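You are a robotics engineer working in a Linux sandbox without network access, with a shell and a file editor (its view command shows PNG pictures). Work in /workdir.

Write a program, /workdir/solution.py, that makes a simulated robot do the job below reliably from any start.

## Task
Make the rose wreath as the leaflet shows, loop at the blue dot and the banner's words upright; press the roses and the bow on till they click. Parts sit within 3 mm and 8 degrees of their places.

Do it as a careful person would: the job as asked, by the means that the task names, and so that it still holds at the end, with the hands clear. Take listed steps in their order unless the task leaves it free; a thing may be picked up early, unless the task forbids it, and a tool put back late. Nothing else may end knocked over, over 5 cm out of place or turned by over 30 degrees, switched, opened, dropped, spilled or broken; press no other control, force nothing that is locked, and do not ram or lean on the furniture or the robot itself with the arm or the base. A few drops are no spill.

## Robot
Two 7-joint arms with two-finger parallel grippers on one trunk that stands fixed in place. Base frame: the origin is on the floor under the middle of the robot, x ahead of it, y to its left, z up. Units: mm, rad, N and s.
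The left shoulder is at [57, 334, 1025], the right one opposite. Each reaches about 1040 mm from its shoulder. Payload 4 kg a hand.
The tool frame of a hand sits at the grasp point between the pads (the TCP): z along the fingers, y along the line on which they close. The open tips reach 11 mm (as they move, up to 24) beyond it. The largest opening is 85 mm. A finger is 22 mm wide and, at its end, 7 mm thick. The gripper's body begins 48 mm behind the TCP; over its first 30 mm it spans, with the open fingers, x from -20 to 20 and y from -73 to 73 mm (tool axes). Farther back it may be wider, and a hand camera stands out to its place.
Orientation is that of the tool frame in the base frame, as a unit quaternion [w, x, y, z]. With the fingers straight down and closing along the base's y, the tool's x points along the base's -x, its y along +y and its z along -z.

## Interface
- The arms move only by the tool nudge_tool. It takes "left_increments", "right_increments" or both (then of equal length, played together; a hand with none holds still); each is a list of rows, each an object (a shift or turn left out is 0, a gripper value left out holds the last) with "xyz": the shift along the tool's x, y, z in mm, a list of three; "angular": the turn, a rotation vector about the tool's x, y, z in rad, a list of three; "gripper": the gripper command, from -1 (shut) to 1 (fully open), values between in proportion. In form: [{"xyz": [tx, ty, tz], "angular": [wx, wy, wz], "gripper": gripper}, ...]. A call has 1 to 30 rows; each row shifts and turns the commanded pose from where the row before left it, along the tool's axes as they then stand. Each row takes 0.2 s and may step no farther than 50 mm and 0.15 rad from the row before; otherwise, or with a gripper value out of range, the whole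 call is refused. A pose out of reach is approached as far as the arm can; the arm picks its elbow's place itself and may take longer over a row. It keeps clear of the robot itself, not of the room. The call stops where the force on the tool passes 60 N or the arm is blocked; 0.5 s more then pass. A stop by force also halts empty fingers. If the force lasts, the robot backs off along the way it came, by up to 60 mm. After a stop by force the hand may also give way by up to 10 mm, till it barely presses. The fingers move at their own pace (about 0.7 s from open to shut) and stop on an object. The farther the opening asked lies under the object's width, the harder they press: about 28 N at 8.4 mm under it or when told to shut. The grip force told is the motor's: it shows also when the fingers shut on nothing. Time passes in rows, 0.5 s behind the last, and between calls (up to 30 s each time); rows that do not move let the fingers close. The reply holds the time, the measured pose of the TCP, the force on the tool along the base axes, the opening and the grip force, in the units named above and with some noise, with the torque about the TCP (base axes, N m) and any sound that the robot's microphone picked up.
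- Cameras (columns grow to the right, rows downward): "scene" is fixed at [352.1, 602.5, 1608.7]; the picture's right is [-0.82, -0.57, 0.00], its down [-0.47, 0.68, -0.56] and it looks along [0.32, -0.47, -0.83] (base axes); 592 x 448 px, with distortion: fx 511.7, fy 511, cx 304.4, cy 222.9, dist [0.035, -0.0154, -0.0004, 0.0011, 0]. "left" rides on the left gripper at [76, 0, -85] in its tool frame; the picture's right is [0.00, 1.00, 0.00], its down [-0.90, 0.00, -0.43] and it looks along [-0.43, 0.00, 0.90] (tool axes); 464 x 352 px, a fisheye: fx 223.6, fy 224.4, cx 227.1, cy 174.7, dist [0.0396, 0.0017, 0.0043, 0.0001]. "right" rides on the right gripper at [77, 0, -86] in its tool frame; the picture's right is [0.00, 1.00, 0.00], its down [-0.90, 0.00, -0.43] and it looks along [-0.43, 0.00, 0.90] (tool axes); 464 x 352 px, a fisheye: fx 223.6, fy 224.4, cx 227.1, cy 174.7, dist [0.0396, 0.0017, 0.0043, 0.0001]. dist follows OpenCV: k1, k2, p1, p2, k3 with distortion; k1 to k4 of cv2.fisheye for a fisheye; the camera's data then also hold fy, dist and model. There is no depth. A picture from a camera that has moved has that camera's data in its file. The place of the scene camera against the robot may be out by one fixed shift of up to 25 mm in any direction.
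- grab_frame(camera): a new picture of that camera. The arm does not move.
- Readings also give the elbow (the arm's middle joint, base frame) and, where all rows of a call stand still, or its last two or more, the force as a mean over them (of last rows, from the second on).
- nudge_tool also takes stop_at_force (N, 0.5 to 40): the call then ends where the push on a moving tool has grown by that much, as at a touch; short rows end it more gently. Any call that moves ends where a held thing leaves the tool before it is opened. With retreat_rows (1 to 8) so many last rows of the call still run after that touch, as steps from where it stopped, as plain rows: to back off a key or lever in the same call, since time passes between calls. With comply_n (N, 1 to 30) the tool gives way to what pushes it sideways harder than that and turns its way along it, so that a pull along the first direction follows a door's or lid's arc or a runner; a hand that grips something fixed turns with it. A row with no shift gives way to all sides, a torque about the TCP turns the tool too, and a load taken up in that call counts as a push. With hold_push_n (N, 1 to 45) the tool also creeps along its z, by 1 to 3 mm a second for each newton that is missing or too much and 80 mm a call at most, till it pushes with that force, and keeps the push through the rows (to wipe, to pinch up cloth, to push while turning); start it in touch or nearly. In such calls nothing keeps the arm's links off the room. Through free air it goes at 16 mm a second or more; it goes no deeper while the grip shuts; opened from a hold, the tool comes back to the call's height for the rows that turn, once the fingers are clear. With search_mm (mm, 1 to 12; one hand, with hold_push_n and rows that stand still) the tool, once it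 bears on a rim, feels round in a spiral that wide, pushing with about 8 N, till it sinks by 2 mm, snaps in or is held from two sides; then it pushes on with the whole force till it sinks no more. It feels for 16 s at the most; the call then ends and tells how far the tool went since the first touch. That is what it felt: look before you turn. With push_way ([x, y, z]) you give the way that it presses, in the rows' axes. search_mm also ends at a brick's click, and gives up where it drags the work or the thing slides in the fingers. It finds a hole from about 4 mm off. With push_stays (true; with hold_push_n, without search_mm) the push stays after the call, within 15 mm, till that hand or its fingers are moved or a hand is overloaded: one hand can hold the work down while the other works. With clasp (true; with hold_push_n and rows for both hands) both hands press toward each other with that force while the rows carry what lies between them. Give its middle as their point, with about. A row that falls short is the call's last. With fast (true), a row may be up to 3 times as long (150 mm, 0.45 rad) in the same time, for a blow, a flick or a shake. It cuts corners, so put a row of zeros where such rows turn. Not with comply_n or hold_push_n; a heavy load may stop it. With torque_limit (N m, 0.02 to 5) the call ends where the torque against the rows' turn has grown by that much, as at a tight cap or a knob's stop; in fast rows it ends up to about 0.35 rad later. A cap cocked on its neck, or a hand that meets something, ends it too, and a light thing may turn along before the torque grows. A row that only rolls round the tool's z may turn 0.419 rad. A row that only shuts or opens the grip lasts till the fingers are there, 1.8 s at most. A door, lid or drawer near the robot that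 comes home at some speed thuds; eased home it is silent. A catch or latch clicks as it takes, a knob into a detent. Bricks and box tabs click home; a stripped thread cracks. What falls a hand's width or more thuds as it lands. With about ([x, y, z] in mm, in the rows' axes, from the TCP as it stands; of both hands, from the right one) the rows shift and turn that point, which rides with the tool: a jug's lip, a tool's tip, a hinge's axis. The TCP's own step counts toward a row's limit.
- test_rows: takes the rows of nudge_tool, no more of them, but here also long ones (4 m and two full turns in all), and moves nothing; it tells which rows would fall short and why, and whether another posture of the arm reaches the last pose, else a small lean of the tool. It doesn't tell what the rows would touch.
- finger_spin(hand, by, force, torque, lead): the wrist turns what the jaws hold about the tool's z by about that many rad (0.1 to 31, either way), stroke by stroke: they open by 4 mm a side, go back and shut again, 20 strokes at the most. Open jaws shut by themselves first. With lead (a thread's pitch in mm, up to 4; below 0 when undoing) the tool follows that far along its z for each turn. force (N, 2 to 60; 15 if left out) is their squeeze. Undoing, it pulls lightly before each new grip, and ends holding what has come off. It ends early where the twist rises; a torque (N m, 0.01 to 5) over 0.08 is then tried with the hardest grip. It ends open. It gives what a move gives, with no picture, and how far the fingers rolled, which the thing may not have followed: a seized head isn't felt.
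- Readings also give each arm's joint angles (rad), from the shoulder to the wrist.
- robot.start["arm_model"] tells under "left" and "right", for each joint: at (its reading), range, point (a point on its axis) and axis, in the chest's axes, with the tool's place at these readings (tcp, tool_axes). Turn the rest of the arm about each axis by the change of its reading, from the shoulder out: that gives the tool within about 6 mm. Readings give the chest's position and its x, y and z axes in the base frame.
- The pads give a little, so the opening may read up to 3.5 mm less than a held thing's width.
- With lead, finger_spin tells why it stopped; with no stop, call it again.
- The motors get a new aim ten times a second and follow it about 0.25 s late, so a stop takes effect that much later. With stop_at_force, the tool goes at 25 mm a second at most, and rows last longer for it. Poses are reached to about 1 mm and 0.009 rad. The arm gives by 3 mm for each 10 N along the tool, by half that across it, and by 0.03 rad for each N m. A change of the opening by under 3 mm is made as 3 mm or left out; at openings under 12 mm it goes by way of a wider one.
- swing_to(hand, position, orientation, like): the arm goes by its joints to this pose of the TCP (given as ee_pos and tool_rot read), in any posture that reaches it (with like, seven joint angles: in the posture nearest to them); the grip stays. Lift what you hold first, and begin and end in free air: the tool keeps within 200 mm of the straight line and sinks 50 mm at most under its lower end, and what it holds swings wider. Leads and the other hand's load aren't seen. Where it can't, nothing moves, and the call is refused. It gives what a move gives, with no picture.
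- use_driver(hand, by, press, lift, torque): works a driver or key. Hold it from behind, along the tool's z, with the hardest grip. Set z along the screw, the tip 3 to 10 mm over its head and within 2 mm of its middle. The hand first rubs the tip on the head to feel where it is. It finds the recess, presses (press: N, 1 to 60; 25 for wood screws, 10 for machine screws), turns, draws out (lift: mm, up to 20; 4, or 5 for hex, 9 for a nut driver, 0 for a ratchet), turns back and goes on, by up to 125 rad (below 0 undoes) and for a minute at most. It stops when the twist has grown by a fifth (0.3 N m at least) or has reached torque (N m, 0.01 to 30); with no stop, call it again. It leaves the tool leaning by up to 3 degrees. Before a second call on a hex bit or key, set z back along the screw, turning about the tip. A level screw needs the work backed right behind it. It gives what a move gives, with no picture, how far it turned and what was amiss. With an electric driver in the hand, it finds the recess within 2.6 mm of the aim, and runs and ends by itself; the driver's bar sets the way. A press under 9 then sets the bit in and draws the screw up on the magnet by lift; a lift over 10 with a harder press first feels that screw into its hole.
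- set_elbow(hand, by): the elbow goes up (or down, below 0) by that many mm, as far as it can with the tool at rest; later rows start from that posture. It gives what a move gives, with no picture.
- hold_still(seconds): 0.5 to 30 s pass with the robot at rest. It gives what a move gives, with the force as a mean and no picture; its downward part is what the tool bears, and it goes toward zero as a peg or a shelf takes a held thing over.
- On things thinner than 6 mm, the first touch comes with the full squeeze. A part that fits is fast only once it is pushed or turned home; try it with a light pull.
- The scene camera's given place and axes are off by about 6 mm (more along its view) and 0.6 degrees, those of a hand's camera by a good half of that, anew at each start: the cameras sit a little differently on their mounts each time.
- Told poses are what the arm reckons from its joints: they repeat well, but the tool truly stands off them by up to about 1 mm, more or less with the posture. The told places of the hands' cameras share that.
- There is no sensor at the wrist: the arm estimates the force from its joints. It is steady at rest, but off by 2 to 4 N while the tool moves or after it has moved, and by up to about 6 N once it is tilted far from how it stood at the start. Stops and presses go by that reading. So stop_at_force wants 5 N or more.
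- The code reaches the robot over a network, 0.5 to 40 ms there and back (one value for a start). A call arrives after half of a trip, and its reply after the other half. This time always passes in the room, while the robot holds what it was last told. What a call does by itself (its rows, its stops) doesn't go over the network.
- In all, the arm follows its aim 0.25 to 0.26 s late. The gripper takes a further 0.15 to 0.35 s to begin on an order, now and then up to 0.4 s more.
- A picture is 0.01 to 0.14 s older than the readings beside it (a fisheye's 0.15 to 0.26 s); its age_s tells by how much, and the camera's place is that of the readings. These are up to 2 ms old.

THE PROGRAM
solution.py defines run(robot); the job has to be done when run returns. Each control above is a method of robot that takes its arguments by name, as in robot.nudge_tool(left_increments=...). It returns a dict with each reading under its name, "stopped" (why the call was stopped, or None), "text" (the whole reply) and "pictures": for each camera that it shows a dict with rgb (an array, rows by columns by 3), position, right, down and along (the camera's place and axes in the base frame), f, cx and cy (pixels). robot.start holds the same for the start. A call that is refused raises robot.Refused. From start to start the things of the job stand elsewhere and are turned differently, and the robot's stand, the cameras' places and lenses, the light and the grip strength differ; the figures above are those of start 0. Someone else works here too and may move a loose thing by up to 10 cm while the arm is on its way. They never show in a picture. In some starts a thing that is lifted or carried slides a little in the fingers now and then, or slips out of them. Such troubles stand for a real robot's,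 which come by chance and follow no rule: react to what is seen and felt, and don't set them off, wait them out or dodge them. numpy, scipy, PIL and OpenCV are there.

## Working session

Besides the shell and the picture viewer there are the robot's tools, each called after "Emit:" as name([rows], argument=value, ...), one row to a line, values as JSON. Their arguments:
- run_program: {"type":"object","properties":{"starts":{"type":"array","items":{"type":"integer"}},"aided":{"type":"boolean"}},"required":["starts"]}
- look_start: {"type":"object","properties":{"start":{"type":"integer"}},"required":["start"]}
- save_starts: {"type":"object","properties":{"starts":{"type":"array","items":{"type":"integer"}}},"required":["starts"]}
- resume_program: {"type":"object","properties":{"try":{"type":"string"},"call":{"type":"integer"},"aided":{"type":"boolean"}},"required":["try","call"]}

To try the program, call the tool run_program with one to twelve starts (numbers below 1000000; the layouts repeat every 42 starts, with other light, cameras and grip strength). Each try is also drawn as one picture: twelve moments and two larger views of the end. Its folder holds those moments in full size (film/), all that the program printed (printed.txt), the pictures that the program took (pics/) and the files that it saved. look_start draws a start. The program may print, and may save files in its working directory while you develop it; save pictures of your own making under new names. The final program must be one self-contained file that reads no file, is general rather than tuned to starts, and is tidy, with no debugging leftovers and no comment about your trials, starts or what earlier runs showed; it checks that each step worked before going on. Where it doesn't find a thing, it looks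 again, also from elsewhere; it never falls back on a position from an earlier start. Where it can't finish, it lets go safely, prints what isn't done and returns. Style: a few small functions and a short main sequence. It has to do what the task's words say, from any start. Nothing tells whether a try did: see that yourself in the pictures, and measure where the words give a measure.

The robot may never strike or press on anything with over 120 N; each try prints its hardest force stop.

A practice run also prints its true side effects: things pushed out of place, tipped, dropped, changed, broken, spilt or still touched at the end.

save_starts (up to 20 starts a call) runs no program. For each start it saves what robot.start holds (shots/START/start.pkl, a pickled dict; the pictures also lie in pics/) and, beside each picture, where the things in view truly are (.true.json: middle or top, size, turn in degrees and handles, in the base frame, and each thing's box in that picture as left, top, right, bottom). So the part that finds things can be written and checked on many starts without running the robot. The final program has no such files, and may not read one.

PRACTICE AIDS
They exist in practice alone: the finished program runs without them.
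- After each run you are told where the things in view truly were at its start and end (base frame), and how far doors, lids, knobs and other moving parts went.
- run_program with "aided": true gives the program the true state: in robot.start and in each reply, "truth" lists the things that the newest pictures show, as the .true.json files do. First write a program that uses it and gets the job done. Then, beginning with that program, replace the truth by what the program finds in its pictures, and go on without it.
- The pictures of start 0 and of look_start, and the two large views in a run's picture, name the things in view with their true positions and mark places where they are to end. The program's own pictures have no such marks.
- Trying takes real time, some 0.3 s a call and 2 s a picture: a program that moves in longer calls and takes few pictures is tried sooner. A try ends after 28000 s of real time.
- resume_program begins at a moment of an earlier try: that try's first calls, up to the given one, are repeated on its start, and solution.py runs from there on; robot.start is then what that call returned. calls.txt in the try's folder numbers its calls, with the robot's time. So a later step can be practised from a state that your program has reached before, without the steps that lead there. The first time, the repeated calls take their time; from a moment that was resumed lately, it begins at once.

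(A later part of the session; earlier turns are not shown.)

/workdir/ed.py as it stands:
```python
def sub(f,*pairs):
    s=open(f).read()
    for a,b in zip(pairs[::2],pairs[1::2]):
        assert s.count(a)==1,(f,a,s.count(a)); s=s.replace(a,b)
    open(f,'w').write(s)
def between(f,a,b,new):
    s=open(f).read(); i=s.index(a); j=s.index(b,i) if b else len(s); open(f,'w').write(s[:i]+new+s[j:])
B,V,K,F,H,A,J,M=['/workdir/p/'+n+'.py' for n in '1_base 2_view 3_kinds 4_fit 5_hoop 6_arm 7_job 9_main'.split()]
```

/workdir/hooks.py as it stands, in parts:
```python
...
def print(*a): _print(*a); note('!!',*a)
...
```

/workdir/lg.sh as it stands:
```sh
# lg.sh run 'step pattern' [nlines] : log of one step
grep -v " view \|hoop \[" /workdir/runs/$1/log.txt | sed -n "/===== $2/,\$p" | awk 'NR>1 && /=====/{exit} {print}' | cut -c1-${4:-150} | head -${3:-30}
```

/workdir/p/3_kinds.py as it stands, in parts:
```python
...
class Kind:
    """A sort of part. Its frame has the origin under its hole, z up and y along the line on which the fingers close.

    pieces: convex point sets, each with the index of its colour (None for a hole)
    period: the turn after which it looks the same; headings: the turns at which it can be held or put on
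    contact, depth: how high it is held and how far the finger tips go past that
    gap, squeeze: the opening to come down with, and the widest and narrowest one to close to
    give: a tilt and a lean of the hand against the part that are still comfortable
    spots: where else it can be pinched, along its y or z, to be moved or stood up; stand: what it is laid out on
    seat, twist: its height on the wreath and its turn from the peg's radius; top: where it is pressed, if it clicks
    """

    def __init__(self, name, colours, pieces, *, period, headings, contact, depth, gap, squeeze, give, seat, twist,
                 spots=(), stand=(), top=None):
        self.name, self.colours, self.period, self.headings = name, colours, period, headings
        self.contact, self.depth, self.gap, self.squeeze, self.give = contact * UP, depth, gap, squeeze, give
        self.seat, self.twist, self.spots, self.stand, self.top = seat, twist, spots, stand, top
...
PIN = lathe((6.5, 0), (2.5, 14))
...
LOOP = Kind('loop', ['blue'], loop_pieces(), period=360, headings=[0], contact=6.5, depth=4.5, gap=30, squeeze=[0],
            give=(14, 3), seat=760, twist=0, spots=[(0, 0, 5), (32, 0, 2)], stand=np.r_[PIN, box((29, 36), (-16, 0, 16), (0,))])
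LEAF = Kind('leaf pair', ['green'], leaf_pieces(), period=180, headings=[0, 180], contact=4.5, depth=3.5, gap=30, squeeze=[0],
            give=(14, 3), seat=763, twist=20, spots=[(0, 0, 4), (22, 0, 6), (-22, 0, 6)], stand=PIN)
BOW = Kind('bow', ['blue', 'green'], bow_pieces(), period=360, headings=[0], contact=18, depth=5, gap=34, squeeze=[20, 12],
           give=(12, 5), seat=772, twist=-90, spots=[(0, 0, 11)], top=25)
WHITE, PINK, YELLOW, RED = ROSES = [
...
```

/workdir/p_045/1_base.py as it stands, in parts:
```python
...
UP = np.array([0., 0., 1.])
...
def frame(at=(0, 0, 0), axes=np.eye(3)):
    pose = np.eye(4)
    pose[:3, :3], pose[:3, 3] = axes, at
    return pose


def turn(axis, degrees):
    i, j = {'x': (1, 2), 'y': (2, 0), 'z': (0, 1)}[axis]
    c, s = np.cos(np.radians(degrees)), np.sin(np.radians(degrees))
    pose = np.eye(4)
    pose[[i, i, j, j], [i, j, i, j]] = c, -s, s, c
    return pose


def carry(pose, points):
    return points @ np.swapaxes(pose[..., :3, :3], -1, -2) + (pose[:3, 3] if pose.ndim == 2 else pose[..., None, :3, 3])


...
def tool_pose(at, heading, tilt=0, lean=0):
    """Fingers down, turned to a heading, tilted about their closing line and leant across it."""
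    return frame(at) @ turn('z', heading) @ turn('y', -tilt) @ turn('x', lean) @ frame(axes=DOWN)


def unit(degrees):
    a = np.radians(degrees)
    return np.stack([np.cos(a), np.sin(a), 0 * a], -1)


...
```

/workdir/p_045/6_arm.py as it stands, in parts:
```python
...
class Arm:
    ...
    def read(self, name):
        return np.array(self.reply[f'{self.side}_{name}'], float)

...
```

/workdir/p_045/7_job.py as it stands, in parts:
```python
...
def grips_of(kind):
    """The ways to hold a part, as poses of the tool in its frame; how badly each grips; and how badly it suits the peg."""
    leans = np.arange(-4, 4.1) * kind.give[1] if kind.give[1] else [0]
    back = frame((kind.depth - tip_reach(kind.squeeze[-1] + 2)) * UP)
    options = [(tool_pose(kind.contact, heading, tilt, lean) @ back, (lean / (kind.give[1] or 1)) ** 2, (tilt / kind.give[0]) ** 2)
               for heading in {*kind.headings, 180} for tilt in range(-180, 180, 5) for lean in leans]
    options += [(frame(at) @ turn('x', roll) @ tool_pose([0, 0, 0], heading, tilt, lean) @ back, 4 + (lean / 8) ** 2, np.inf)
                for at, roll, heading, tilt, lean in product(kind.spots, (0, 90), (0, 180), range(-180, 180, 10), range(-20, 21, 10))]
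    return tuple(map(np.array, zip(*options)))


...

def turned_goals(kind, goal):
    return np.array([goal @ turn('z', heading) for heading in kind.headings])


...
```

```bash
cd /workdir && cat runs/045_start26/printed.txt | head -20; grep -n "=====" runs/045_start26/log.txt | tail -2; sh lg.sh 045_start26 'leaf pair 3' 60 170
```

```text
Peg 3: the left arm was stopped: stopped in row 6 (left hand): the held thing left the tool; the commanded pose is now the measured one.
Peg 3: the left arm was stopped: stopped in row 2 (left hand): the held thing left the tool; the commanded pose is now the measured one.
Peg 3: the left arm was stopped: stopped in row 3 (left hand): the held thing left the tool; the commanded pose is now the measured one.
Peg 3: the left arm was stopped: stopped in row 4 (left hand): the held thing left the tool; the commanded pose is now the measured one.
Peg 3: the left arm was stopped: stopped in row 4 (left hand): the held thing left the tool; the commanded pose is now the measured one.
Peg 3: the left arm was stopped: stopped in row 3 (left hand): the held thing left the tool; the commanded pose is now the measured one.
Peg 3: the left arm was stopped: stopped in row 3 (left hand): the held thing left the tool; the commanded pose is now the measured one.
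Peg 3: the leaf pair is not in the fingers.
Stopped: the leaf pair for peg 3 could not be put on.
Not done: leaf pair on peg 3, leaf pair on peg 4, leaf pair on peg 5, leaf pair on peg 6, leaf pair on peg 7, leaf pair on peg 8, white rose on peg 1, white rose on peg 6, pink rose on peg 2, pink rose on peg 5, yellow rose on peg 3, yellow rose on peg 8, red rose on peg 4, red rose on peg 7, bow on peg 0
93:c146 ===== leaf pair 2 t 200.30
113:c166 ===== leaf pair 3 t 224.90
c166 ===== leaf pair 3 t 224.90
c169 first <523.9 208.2 763.7|88.9 1.0 0.1> 0.06
c169 plan leaf pair <523.9 208.2 763.7|88.9 1.0 0.1> 0.06 True 0.01 [88.9 0.0 0.0]
c171 plan leaf pair <523.7 208.4 763.7|88.9 0.0 0.0> 0.07 True 0.00 [88.9 0.0 0.0]
c174 gripped 16.10 29.90
c176    event stopped in row 6 (left hand): the held thing left the tool; the commanded pose is now the measured one None 
c176 !! Peg 3: the left arm was stopped: stopped in row 6 (left hand): the held thing left the tool; the commanded pose is now the measured one.
c182 check <1.3 -0.2 -0.0|0.3 0.0 -0.1> 0.94
c185 first <516.3 186.7 759.2|123.8 1.6 0.3> 0.06
c192 tries (0.06, 0) (0.06, 2) (0.061, 0) (0.061, 1) (0.073, 179) (0.074, 179) (0.075, 179) (0.077, 178)
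c192 plan leaf pair <516.2 188.1 754.8|-55.8 -0.2 0.8> 0.06 True 10.95 [123.8 14.1 5.9]
c194 plan leaf pair <516.1 188.1 756.0|-56.0 -0.0 -0.0> 0.07 True 10.25 [123.6 14.1 5.9]
c197 gripped 16.10 30.10
c199    event stopped in row 2 (left hand): the held thing left the tool; the commanded pose is now the measured one None 
c199 !! Peg 3: the left arm was stopped: stopped in row 2 (left hand): the held thing left the tool; the commanded pose is now the measured one.
c205 check <1.3 -0.2 -0.0|0.1 -0.0 -0.1> 0.94
c208 first <518.1 187.1 755.6|129.2 3.6 -0.4> 0.07
c215 tries (0.066, 178) (0.066, 179) (0.067, 176) (0.067, 178) (0.067, 179) (0.068, 176) (0.068, 178) (0.083, 0)
c215 plan leaf pair <518.3 187.8 763.4|129.6 -0.1 -179.2> 0.07 False 30.08 [129.6 -0.5 0.7]
c217 plan leaf pair <518.1 187.8 763.5|129.5 0.2 179.7> 0.06 False 29.18 [129.5 0.0 -0.3]
c220 gripped 0.00 20.30
c221    event stopped in row 3 (left hand): the held thing left the tool; the commanded pose is now the measured one None 
c221 !! Peg 3: the left arm was stopped: stopped in row 3 (left hand): the held thing left the tool; the commanded pose is now the measured one.
c227 check <0.8 -0.4 -0.0|-1.0 -0.1 0.1> 0.94
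c230 first <519.3 187.9 758.4|128.4 5.5 1.3> 0.08
c237 tries (0.06, 179) (0.061, 176) (0.061, 179) (0.062, 177) (0.063, 175) (0.063, 177) (0.086, 1) (0.086, 2)
c237 plan leaf pair <518.2 190.1 763.1|128.6 0.3 179.7> 0.06 False 29.77 [128.6 -0.0 -0.4]
c239 plan leaf pair <518.2 190.1 763.2|128.6 0.6 179.5> 0.06 False 29.10 [128.6 -0.2 -0.8]
c242 gripped 0.00 19.90
c243    event stopped in row 4 (left hand): the held thing left the tool; the commanded pose is now the measured one None 
c243 !! Peg 3: the left arm was stopped: stopped in row 4 (left hand): the held thing left the tool; the commanded pose is now the measured one.
c249 check <1.9 -0.0 -0.0|-0.4 0.1 -0.1> 0.94
c252 first <519.0 189.8 757.7|130.8 5.3 1.4> 0.08
c259 tries (0.061, 178) (0.062, 178) (0.062, 179) (0.063, 177) (0.064, 176) (0.064, 177) (0.09, 1) (0.09, 2)
c259 plan leaf pair <518.2 191.9 763.5|131.0 0.4 -178.7> 0.06 False 29.98 [131.0 -1.1 0.7]
c261 plan leaf pair <518.0 191.7 763.7|131.0 1.0 179.3> 0.06 False 29.03 [131.0 -0.3 -1.1]
c265 gripped 0.00 19.70
c266    event stopped in row 4 (left hand): the held thing left the tool; the commanded pose is now the measured one None 
c266 !! Peg 3: the left arm was stopped: stopped in row 4 (left hand): the held thing left the tool; the commanded pose is now the measured one.
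c272 check <0.8 -0.1 -0.0|-1.0 0.1 -0.1> 0.94
c275 first <519.8 191.5 758.7|130.1 6.2 0.8> 0.08
c282 tries (0.061, 179) (0.062, 179) (0.063, 178) (0.065, 176) (0.094, 0) (0.095, 1) (0.095, 2) (0.095, 3)
c282 plan leaf pair <518.4 193.4 763.6|-49.7 -0.5 -179.9> 0.06 False 29.67 [130.3 -0.3 -0.4]
c284 plan leaf pair <518.3 193.5 763.8|-49.7 -1.0 -179.7> 0.06 False 28.95 [130.3 -0.6 -0.9]
c287 gripped 0.00 19.80
c288    event stopped in row 3 (left hand): the held thing left the tool; the commanded pose is now the measured one None 
c288 !! Peg 3: the left arm was stopped: stopped in row 3 (left hand): the held thing left the tool; the commanded pose is now the measured one.
c294 check <1.7 -0.1 -0.0|0.3 0.2 0.0> 0.94
c297 first <518.8 194.2 756.3|130.1 4.3 -0.2> 0.08
c304 tries (0.065, 177) (0.066, 178) (0.068, 179) (0.069, 177) (0.096, 0) (0.096, 3) (0.097, 1) (0.097, 5)
c304 plan leaf pair <517.7 195.3 763.6|130.3 -0.3 177.1> 0.07 False 31.36 [130.3 2.1 -2.1]
c306 plan leaf pair <517.7 195.4 763.6|130.3 0.7 178.1> 0.07 False 29.39 [130.3 0.7 -1.9]
c311 gripped 0.00 20.20
c312    event stopped in row 3 (left hand): the held thing left the tool; the commanded pose is now the measured one None 
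c312 !! Peg 3: the left arm was stopped: stopped in row 3 (left hand): the held thing left the tool; the commanded pose is now the measured one.
c318 check <2.1 0.1 -0.0|0.5 0.0 -0.1> 0.94
c321 first <516.6 194.0 756.9|139.0 5.0 0.6> 0.08
c328 tries (0.063, 178) (0.063, 179) (0.064, 177) (0.064, 178) (0.065, 176) (0.093, 0) (0.094, 0) (0.095, 1)
c328 plan leaf pair <515.8 195.5 763.5|139.3 0.1 -179.5> 0.06 False 29.92 [139.3 -0.4 0.2]
c330 plan leaf pair <515.6 195.4 763.4|139.3 0.8 179.5> 0.06 False 29.06 [139.3 -0.1 -0.9]
```

```bash
cd /workdir && python - <<'E'
import glob,re
for f in sorted(glob.glob('runs/0[34]*/log.txt')):
    t=open(f).read()
    for blk in t.split('===== ')[1:]:
        L=blk.split('\n'); tr=[i for i,l in enumerate(L) if '!!' in l]
        if tr and 'TEST' not in L[tr[0]]:
            prev=[l for l in L[:tr[0]] if 'event' not in l and 'view' not in l][-1]
            print(f[5:-8],L[0][:14],len(tr),'|',prev[:22],'|',re.sub(r'the (left|right) arm was stopped: stopped|\(.*hand\)|; the comm.*','',L[tr[0]])[:90])
E
```

```text
030_start111 bow 0 t 861.50 1 | c624 plan bow <746.7 - | c628 !! Peg 0: the fingers met something beside the bow.
030_start155 bow 0 t 769.80 1 | c610 set down <594.4 - | c614 !! Peg 0: the right arm did not get to [ 623. -301.  884.].
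030_start57 white rose 1 t 1 | c324 gripped 41.60 8.8 | c325 !! Peg 1:  in row 5 : the held thing left the tool
035_start8 leaf pair 7 t  1 | c341 probe 18 [2.5 -1. | c342 !! Peg 7: the leaf pair does not go onto its peg.
043_start12 banner 0 t 71. 1 | c67 gripped 28.00 3.40 | c69 !! Peg 0:  in row 8 : the held thing left the tool
044_start111 leaf pair 8 t  7 | c505 poor <776.6 390.2 | c505 !! Peg 8: no loose leaf pair is to be seen.
044_start111 pink rose 2 t  10 | c1516 hoop [570] [597. | c1516 !! Peg 2: the pink rose could not be lined up with its peg.
044_start13 white rose 6 t 10 | c478 poor <443.3 -230. | c478 !! Peg 6: no loose white rose is to be seen.
044_start14 pink rose 2 t  1 | c381 gripped 41.60 8.1 | c383 !! Peg 2:  in row 9 : the held thing left the tool
044_start16 bow 0 t 837.60 1 | c643 set down <671.7 - | c644 !! Peg 0:  in row 27 : the held thing left the tool
044_start57 pink rose 5 t  3 | c589 poor <905.4 -17.7 | c589 !! Peg 5: no loose pink rose is to be seen.
044_start57 bow 0 t 1245.9 3 | c887 peg [0.8 0.2 0.0] | c888 !! Peg 0: the right arm did not get to [713. -37. 825.].
045_start20 bow 0 t 722.60 1 | c611 check <-0.0 -0.2  | c611 !! Peg 0: the bow does not sit right.
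045_start26 leaf pair 3 t  10 | c174 gripped 16.10 29. | c176 !! Peg 3:  in row 6 : the held thing left the tool
045_start33 pink rose 5 t  4 | c452 plan pink rose <5 | c454 !! Peg 5: the fingers met something beside the pink rose.
045_start33 yellow rose 8  1 | c637 peg [-0.5 -0.2 0. | c638 !! Peg 8:  in row 6 : the held thing left the tool
045_start41 banner 0 t 102 1 | c198 check <8.2 -0.9 0 | c198 !! Peg 0: the banner does not sit right.
```

```bash
cd /workdir && python - <<'E'
import glob,re
for f in sorted(glob.glob('runs/04[345]*/log.txt')):
    t=open(f).read()
    s=re.findall(r'gripped 1\d.\d+ (\S+)',t.split('===== leaf pair 1')[1])[0]
    b=t.split('===== bow')
    if len(b)<2: continue
    for seg in re.split(r'plan bow',b[1])[1:]:
        if 'gripped' in seg:
            p=re.findall(r'pinch (\S+) (\S+) (\S+)',seg); g=re.findall(r'gripped (\S+) (\S+)',seg)[0]
            print(f[5:-8],s,seg.split('\n')[0][-32:],' '.join('%.1f/%.1f/%.1f'%tuple(map(float,x)) for x in p[-3:]),'->',g)
E
python - <<'E'
import glob,re,numpy as np
for f in sorted(glob.glob('/workdir/runs/04[345]*/log.txt')):
    t=open(f).read()
    s=re.findall(r'gripped 1\d.\d+ (\S+)',t.split('===== leaf pair 1')[1])[0]
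    F=[float(x) for b in t.split('===== ')[1:] if 'rose' in b[:14] for x in re.findall(r'gripped \S+ (\S+)',b)]
    print(f[14:-8],s,F)
E
```

```text
043_start11 37.60 .05 True 5.65 [-158.2 -4.6 -1.9] 17.6/18.0/0.1 17.0/16.0/0.0 16.4/16.4/0.6 -> ('16.00', '8.60')
043_start12 22.00 07 False 9.83 [-48.6 -18.8 -7.9] 17.6/18.0/0.1 17.0/17.2/0.0 16.4/16.8/1.0 -> ('16.00', '8.20')
043_start12 22.00 .06 True 1.23 [-100.4 -0.9 -4.9] 17.0/17.2/0.0 16.4/16.4/0.3 15.8/16.4/1.2 -> ('16.00', '11.00')
043_start9 44.80 0.05 True 0.34 [-179.3 0.1 -5.0] 16.4/15.9/0.1 15.8/15.9/0.1 15.2/15.9/2.7 -> ('15.60', '18.40')
044_start14 28.50 0.04 True 7.82 [-168.3 -2.0 9.8] 19.4/18.8/0.0 18.8/19.2/0.7 15.8/16.4/2.9 -> ('16.00', '11.30')
044_start15 31.90 False 10.02 [-182.4 -10.4 -14.6] 17.6/17.9/0.0 17.0/17.2/0.2 16.4/16.8/1.5 -> ('16.30', '13.00')
044_start15 31.90  0.05 True 1.29 [-75.6 1.2 -4.8] 17.0/16.3/0.0 16.4/16.8/0.0 15.8/16.3/1.8 -> ('16.10', '12.70')
044_start16 29.60  False 16.83 [-120.5 12.4 -18.5] 17.6/17.9/0.0 17.0/17.3/0.2 16.4/16.6/1.6 -> ('16.60', '9.90')
044_start16 29.60 > 0.05 True 0.00 [-80.2 0.0 0.0] 18.2/17.9/0.0 17.6/17.9/0.0 17.0/17.3/0.7 -> ('16.30', '8.70')
044_start57 45.10 False 10.02 [-182.3 -10.4 -14.7] 17.6/17.9/0.0 17.0/17.2/0.2 16.4/16.3/0.9 -> ('16.10', '12.80')
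044_start57 45.10  0.06 True 1.22 [-76.5 1.2 -4.9] 19.4/19.1/0.2 18.8/19.1/0.0 18.2/18.4/0.6 -> ('17.70', '12.90')
044_start57 45.10 0.06 True 1.22 [-90.8 -0.1 -5.0] 18.8/19.1/0.1 18.2/18.4/0.1 17.6/17.7/1.5 -> ('17.20', '13.30')
044_start57 45.10 0.05 True 1.22 [-90.1 -0.0 -5.0] 19.4/19.6/0.0 18.8/18.4/0.1 18.2/18.4/0.5 -> ('16.30', '15.80')
044_start57 45.10 0.09 True 1.24 [-90.7 -0.1 -5.0] 18.2/18.9/0.0 17.6/17.7/0.0 17.0/16.8/0.6 -> ('15.20', '5.10')
045_start20 25.30 07 False 5.31 [-134.3 -7.1 -0.1] 17.6/18.0/0.1 17.0/16.8/0.1 16.4/16.0/0.5 -> ('15.60', '8.20')
045_start20 25.30 0.05 True 3.80 [-89.8 10.0 -4.9] 17.6/17.2/0.0 17.0/17.6/0.0 16.4/16.4/0.1 -> ('16.00', '8.20')
045_start20 25.30 0.07 True 4.42 [-100.6 8.9 -6.7] 17.0/17.6/0.1 16.4/16.4/0.2 15.8/16.4/1.4 -> ('16.40', '13.70')
045_start21 28.30 05 True 6.12 [-262.5 -19.8 -2.6] 17.6/18.1/0.1 17.0/17.2/0.1 16.4/16.8/1.1 -> ('16.40', '9.00')
045_start22 37.70 > 0.05 True 0.34 [-89.6 5.0 0.0] 16.4/16.1/0.1 15.8/16.3/0.2 15.2/16.1/1.5 -> ('15.60', '12.70')
045_start23 27.70 > 0.05 True 0.00 [-93.5 0.0 0.0] 20.0/19.8/0.5 16.9/17.3/0.3 16.4/16.3/0.8 -> ('16.00', '8.20')
045_start28 41.60  False 17.37 [-181.7 -15.1 -9.7] 18.2/17.9/0.0 17.6/17.9/0.1 17.0/17.3/0.8 -> ('17.30', '12.20')
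045_start28 41.60  0.05 True 1.97 [-75.7 6.1 -3.6] 17.0/17.3/0.2 16.4/16.3/0.1 15.8/16.0/1.6 -> ('15.70', '12.90')
045_start33 39.10 0.05 True 6.58 [-276.1 -9.9 1.1] 17.6/18.0/0.1 17.0/17.3/0.1 16.4/16.8/2.5 -> ('16.30', '15.60')
045_start35 31.80 > 0.05 True 0.00 [-91.1 0.0 0.0] 20.0/20.2/0.5 16.9/17.3/0.6 -> ('15.80', '7.50')
045_start38 27.10 06 False 11.10 [-88.5 0.3 -10.0] 17.6/18.0/0.1 17.0/17.2/0.3 16.4/16.8/1.5 -> ('16.30', '8.60')
045_start38 27.10 0.06 True 5.54 [-75.7 15.8 -1.0] 17.0/17.7/0.1 16.4/16.3/0.0 15.8/16.0/1.5 -> ('16.00', '8.90')
045_start41 30.00 0.06 True 1.22 [-97.2 -0.6 -5.0] 18.2/17.9/0.0 17.6/17.3/0.4 17.0/17.6/2.6 -> ('17.30', '7.60')
043_start10 45.00 []
043_start11 37.60 [8.7, 9.2, 9.4, 7.0, 10.5, 8.1, 9.3, 9.7, 7.4, 10.2, 10.0]
043_start12 22.00 [7.1, 7.6, 7.5, 7.7, 8.5, 8.8, 7.5, 6.8, 8.2, 8.0, 6.9]
043_start9 44.80 [11.0, 10.1, 11.4, 10.2, 10.1, 11.1, 11.7, 9.5, 10.9]
044_start111 43.70 [10.6, 10.7, 10.9, 11.0, 10.8, 11.1, 11.3, 11.0, 11.6, 11.2]
044_start13 37.10 [8.0]
044_start14 28.50 [7.8, 7.8, 8.1, 10.1, 7.9, 6.8, 6.4, 9.8, 7.6, 9.8, 8.1]
044_start15 31.90 [9.5, 10.3, 10.1, 9.9, 10.7, 10.2, 9.7, 10.4]
044_start16 29.60 [7.1, 7.2, 8.1, 7.0, 8.2, 8.7, 7.8, 10.9]
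044_start57 45.10 [10.3, 10.5, 9.8, 15.8, 14.2, 13.3, 14.1, 10.4, 10.6, 14.3, 12.6, 10.3]
045_start20 25.30 [7.8, 9.0, 7.8, 8.6, 9.1, 9.3, 9.0, 8.2]
045_start21 28.30 [7.3, 8.3, 5.7, 6.7, 7.8, 8.2, 7.3, 5.1]
045_start22 37.70 [9.0, 8.4, 6.6, 6.8, 6.9, 8.6, 9.5, 10.6]
045_start23 27.70 [7.8, 7.1, 7.9, 7.9, 4.8, 6.8, 6.3, 7.2]
045_start26 29.60 []
045_start28 41.60 [9.0, 10.0, 10.8, 10.9, 9.9, 11.1, 9.6, 7.7]
045_start33 39.10 [8.6, 9.9, 8.7, 9.5, 10.8, 9.6, 10.3, 6.3, 8.8, 9.3]
045_start35 31.80 [6.4, 8.0, 8.5, 6.3, 8.6, 6.8, 8.0, 5.7]
045_start38 27.10 [7.5, 7.1, 8.2, 7.2, 5.0, 7.6, 6.8, 6.6]
045_start41 30.00 [4.9, 5.3, 4.6, 5.6, 5.4, 5.1, 5.9, 5.3, 5.4]
```

```bash
cd /workdir && sh lg.sh 044_start57 'bow' 120 150 | grep -v "pinch 19\|pinch 20\|tries\|first" | tail -52
```

```text
c881 pinch 18.80 19.10 0.00
c883 pinch 18.20 18.40 0.60
c884 gripped 17.70 12.90
c887 in hand <0.8 3.0 1.1|-0.4 -2.4 11.6> 0.06
c887 peg [0.8 0.2 0.0] 0.55 [0.1 0.6 9.4]
c888    event None None OOR right hand out of reach, approached as far as the arm can: row 4 (row 4: joint 4 at its end (1 is at the shoulder); short 
c888 !! Peg 0: the right arm did not get to [713. -37. 825.].
c889 set down <615.5 -287.0 756.2|-89.9 -0.2 -1.8> [-89.9 2.0 8.0]
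c898 check <1.3 3.0 1.5|-2.3 -0.1 0.0> 0.93
c898 peg [0.8 0.3 0.0] 0.51 [0.9 1.4 9.4]
c908 plan bow <616.2 -286.3 756.7|-91.1 -0.3 -0.7> 0.06 True 2.02 [-91.1 -0.1 -5.0]
c910 plan bow <616.3 -286.3 756.0|-90.8 0.0 -0.0> 0.06 True 1.22 [-90.8 -0.1 -5.0]
c917 pinch 18.80 19.10 0.10
c919 pinch 18.20 18.40 0.10
c921 pinch 17.60 17.70 1.50
c922 gripped 17.20 13.30
c925 in hand <1.8 2.4 0.9|-0.5 -2.3 9.4> 0.06
c925 peg [1.0 0.2 0.0] 0.57 [0.2 0.7 9.4]
c926    event None None OOR right hand out of reach, approached as far as the arm can: row 4 (row 4: joint 4 at its end (1 is at the shoulder); short 
c926 !! Peg 0: the right arm did not get to [713. -35. 826.].
c927 set down <615.9 -287.0 756.1|-89.9 -0.3 0.4> [-89.9 2.0 4.0]
c936 check <1.5 3.6 1.5|-2.5 -0.0 0.3> 0.93
c936 peg [0.8 0.3 0.0] 0.52 [1.0 1.5 9.4]
c946 plan bow <617.4 -286.2 756.8|-90.3 0.2 0.1> 0.05 True 2.03 [-90.3 -0.0 -5.0]
c948 plan bow <617.2 -286.3 756.0|-90.1 0.0 -0.0> 0.05 True 1.22 [-90.1 -0.0 -5.0]
c957 pinch 18.80 18.40 0.10
c959 pinch 18.20 18.40 0.50
c960 gripped 16.30 15.80
c961    event stopped in row 4 (right hand): the held thing left the tool; the commanded pose is now the measured one crack 
c961 !! Peg 0: the right arm was stopped: stopped in row 4 (right hand): the held thing left the tool; the commanded pose is now the measured one.
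c967 check <1.1 2.8 1.5|-3.9 0.1 0.2> 0.93
c967 peg [0.5 0.2 0.0] 0.54 [1.0 1.5 9.4]
c977 plan bow <622.3 -285.2 757.2|-90.7 1.2 2.6> 0.08 True 2.72 [-91.0 4.9 -5.1]
c979 plan bow <621.6 -285.5 756.0|-90.7 0.0 0.0> 0.09 True 1.24 [-90.7 -0.1 -5.0]
c988 pinch 18.80 18.40 0.10
c990 pinch 18.20 18.90 0.00
c992 pinch 17.60 17.70 0.00
c994 pinch 17.00 16.80 0.60
c995 gripped 15.20 5.10
c998 in hand <1.6 3.0 0.4|-0.1 -4.3 9.6> 0.04
c998 peg [0.8 0.2 0.0] 0.54 [0.2 0.6 9.4]
c1003 probe 0 [0.0 0.0 0.0] 3.17 [-1.6 0.2 3.8] 5.00
c1005    event None None OOR right hand out of reach, approached as far as the arm can: row 1 (row 1: joint 4 at its end (1 is at the shoulder); short
c1007    event None None OOR right hand out of reach, approached as far as the arm can: row 1 (row 1: joint 4 at its end (1 is at the shoulder); short
c1008 probe 1 [0.1 1.5 -0.1] -0.90 [0.0 0.5 -1.6] 5.30
c1009 seated -0.30 [-0.5 1.2 -0.4]
c1010 in hand <1.0 0.2 0.2|0.4 -2.2 0.7> 0.06
c1010 on peg <2.1 0.5 1.9|0.4 -2.1 0.9>
c1013 check <1.5 -0.4 1.5|0.1 -0.3 0.3> 0.07
c1016    event None snap 
c1016 press 7 1.68 [-3.5 -0.8 8.7] True
c1019 end t 1562.80
```

```bash
cd /workdir && cp -r p p_046 && python - <<'E'
from ed import *
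# spots as frames
sub(K,"    spots: where else it can be pinched, along its y or z, to be moved or stood up; stand: what it is laid out on",
      "    spots: frames along whose y it can also be pinched, to be moved or stood up; stand: what it is laid out on",
      "spots=[(0, 0, 5), (32, 0, 2)], stand","spots=[frame(5 * UP) @ turn('x', 90)], stand",
      "spots=[(0, 0, 4), (22, 0, 6), (-22, 0, 6)], stand=PIN)","spots=[frame(4 * UP) @ turn('x', 90)], stand=PIN)",
      "spots=[(0, 0, 11)], top=25)","spots=[frame(11 * UP), frame(11 * UP) @ turn('x', 90)], top=25)")
E
grep -n "spots" p/*.py; sh lg.sh 044_start14 'bow' 40 150 | grep -v "pinch"
```

```text
p/3_kinds.py:11:    spots: frames along whose y it can also be pinched, to be moved or stood up; stand: what it is laid out on
p/3_kinds.py:16:                 spots=(), stand=(), top=None):
p/3_kinds.py:19:        self.seat, self.twist, self.spots, self.stand, self.top = seat, twist, spots, stand, top
p/3_kinds.py:69:            give=(14, 3), seat=760, twist=0, spots=[frame(5 * UP) @ turn('x', 90)], stand=np.r_[PIN, box((29, 36), (-16, 0, 16), (0,))])
p/3_kinds.py:71:            give=(14, 3), seat=763, twist=20, spots=[frame(4 * UP) @ turn('x', 90)], stand=PIN)
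p/3_kinds.py:73:           give=(12, 5), seat=772, twist=-90, spots=[frame(11 * UP), frame(11 * UP) @ turn('x', 90)], top=25)
p/7_job.py:168:    for spots in ([], [(-80, -70), (80, -70), (80, 90), (-80, 90)], [(0, -300), (-130, -180), (-130, 0), (0, 170), (130, 0), (100, -200)]):
p/7_job.py:169:        if spots:
p/7_job.py:172:            views = [arm.look_at(side + [x, y * arm.sign, 0], 250) for x, y in spots]
p/7_job.py:200:                for at, roll, heading, tilt, lean in product(kind.spots, (0, 90), (0, 180), range(-180, 180, 10), range(-20, 21, 10))]
c632 ===== bow 0 t 872.80
c635 first <681.3 -453.8 757.9|12.1 -0.5 0.4> 0.03
c635 plan bow <681.3 -453.8 757.9|12.1 -0.5 0.4> 0.03 True 8.66 [-167.9 -2.1 9.8]
c637 plan bow <681.4 -454.3 756.0|11.7 0.0 -0.0> 0.04 True 7.82 [-168.3 -2.0 9.8]
c647 gripped 16.00 11.30
c649 !! Peg 0: the right arm was stopped: TEST DROP.
c655 check <-1.3 3.0 1.5|2.4 -0.8 0.3> 0.93
c655 peg [0.5 0.0 0.0] 0.52 [0.8 -1.3 9.4]
c658 first <710.7 -168.2 750.8|43.8 2.7 -1.7> 0.46
c664 tries (0.129, 178) (0.13, 178) (0.13, 179) (0.131, 178) (0.132, 177) (0.132, 178) (0.134, 179) (0.287, 169)
c664 plan bow <710.7 -167.0 774.4|-136.5 -0.2 178.8> 0.13 False 73.86 [-134.8 21.9 7.8]
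c676 first <711.1 -167.5 750.5|43.3 0.6 -7.5> 0.56
c683 tries (0.128, 176) (0.132, 176) (0.188, 178) (0.189, 178) (0.191, 179) (0.192, 179) (0.193, 178) (0.195, 179)
c683 plan bow <711.1 -167.3 774.3|-136.6 -0.5 177.0> 0.13 False 69.06 [-135.2 23.1 9.2]
c699 first <711.0 -167.2 749.6|42.0 1.1 1.1> 0.53
c706 tries (0.122, 176) (0.178, 178) (0.178, 179) (0.179, 178) (0.183, 178) (0.184, 179) (0.185, 178) (0.194, 177)
c706 plan bow <711.0 -167.7 775.2|-136.5 0.5 176.2> 0.12 False 66.00 [-135.0 24.3 9.0]
c709 first <440.5 -706.3 742.6|-95.1 5.5 1.1> 0.66
c715 tries (0.732, 21) (0.757, 60) (0.78, 74) (0.791, 77) (0.808, 92) (0.825, 91) (0.856, 68) (0.863, 95)
c715 poor <433.7 -705.7 702.2|-92.5 12.0 17.8> 0.73
c715 !! Peg 0: no loose bow is to be seen.
c721 check <-1.2 3.5 1.5|1.3 -0.7 0.2> 0.93
c721 peg [0.8 0.0 0.0] 0.53 [1.4 -0.7 9.4]
c724 first <440.3 -706.8 738.3|-91.8 1.1 2.4> 0.66
c731 tries (0.68, 28) (0.755, 73) (0.757, 76) (0.78, 78) (0.818, 77) (0.886, 79) (0.918, 79) (0.941, 79)
c731 poor <450.0 -709.1 715.4|-91.4 7.1 28.0> 0.68
c743 first <710.3 -167.6 749.0|44.4 -0.1 5.4> 0.47
c749 tries (0.126, 179) (0.127, 179) (0.13, 179) (0.131, 178) (0.132, 178) (0.133, 177) (0.133, 178) (0.134, 178)
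c749 plan bow <711.0 -167.0 773.9|-136.7 0.1 179.4> 0.13 False 76.61 [-135.0 21.7 7.1]
c765 first <710.2 -166.7 751.3|43.9 1.1 -6.8> 0.60
c772 tries (0.115, 177) (0.116, 177) (0.118, 177) (0.186, 178) (0.186, 179) (0.187, 178) (0.189, 177) (0.189, 178)
c772 plan bow <711.1 -167.1 774.7|-136.5 -0.2 177.5> 0.12 False 71.97 [-135.0 22.9 8.7]
c772 !! Peg 0: no loose bow is to be seen.
c778 check <1.5 3.6 1.5|-2.5 -0.2 0.1> 0.93
c778 peg [1.0 0.2 0.0] 0.52 [1.3 0.9 9.4]
c781 first <711.1 -167.1 748.3|42.7 -0.3 1.4> 0.47
```

```bash
cd /workdir && python - <<'E'
from ed import *
sub(J,"""    options += [(frame(at) @ turn('x', roll) @ tool_pose([0, 0, 0], heading, tilt, lean) @ back, 4 + (lean / 8) ** 2, np.inf)
                for at, roll, heading, tilt, lean in product(kind.spots, (0, 90), (0, 180), range(-180, 180, 10), range(-20, 21, 10))]
    return tuple(map(np.array, zip(*options)))
""","""    options += [(spot @ tool_pose([0, 0, 0], heading, tilt, lean) @ back, 4 + (lean / 8) ** 2, np.inf)
                for spot, heading, tilt, lean in product(kind.spots, (0, 180), range(-180, 180, 10), range(-20, 21, 10))]
    return tuple(map(np.array, zip(*options)))


def squeezed(kind, held):
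    \"\"\"How parts at these poses in the tool frame come to sit between the pads: in their middle, the bow also square to them.\"\"\"
    held, across = held.copy(), held[:, :3, 1]
    contact = carry(held, kind.contact[None])[:, 0]
    contact[abs(held[:, 1, 2]) < .7, 1] = 0
    if kind is BOW:
        squaring = np.cross(across, [0, 1, 0]) * np.trunc(1.2 * across[:, 1:2])
        held[:, :3, :3] = Rotation.from_rotvec(squaring).as_matrix() @ held[:, :3, :3]
    held[:, :3, 3] = contact - held[:, :3, :3] @ kind.contact
    return held
""",
"""def turned_goals(kind, goal):
    return np.array([goal @ turn('z', heading) for heading in kind.headings])
""","""def turned_goals(kind, goal, slant=0):
    \"\"\"The poses in which a part fits its place, and their costs; with slant also those that lean by so much toward the robot.\"\"\"
    slants = [np.eye(3)] + [Rotation.from_rotvec(slant * unit(a), degrees=True).as_matrix() for a in (-135, -90, -45) if slant]
    goals = [frame(goal[:3, 3], axes @ goal[:3, :3]) @ turn('z', heading) for axes in slants for heading in kind.headings]
    return np.array(goals)
""")
E
python - <<'E'
import numpy as np
from scipy.spatial.transform import Rotation
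print(Rotation.from_rotvec(5*np.array([0,-1,0]),degrees=True).apply([0,0,1]))
E
```

```text
[-0.08715574  0.          0.9961947 ]
```

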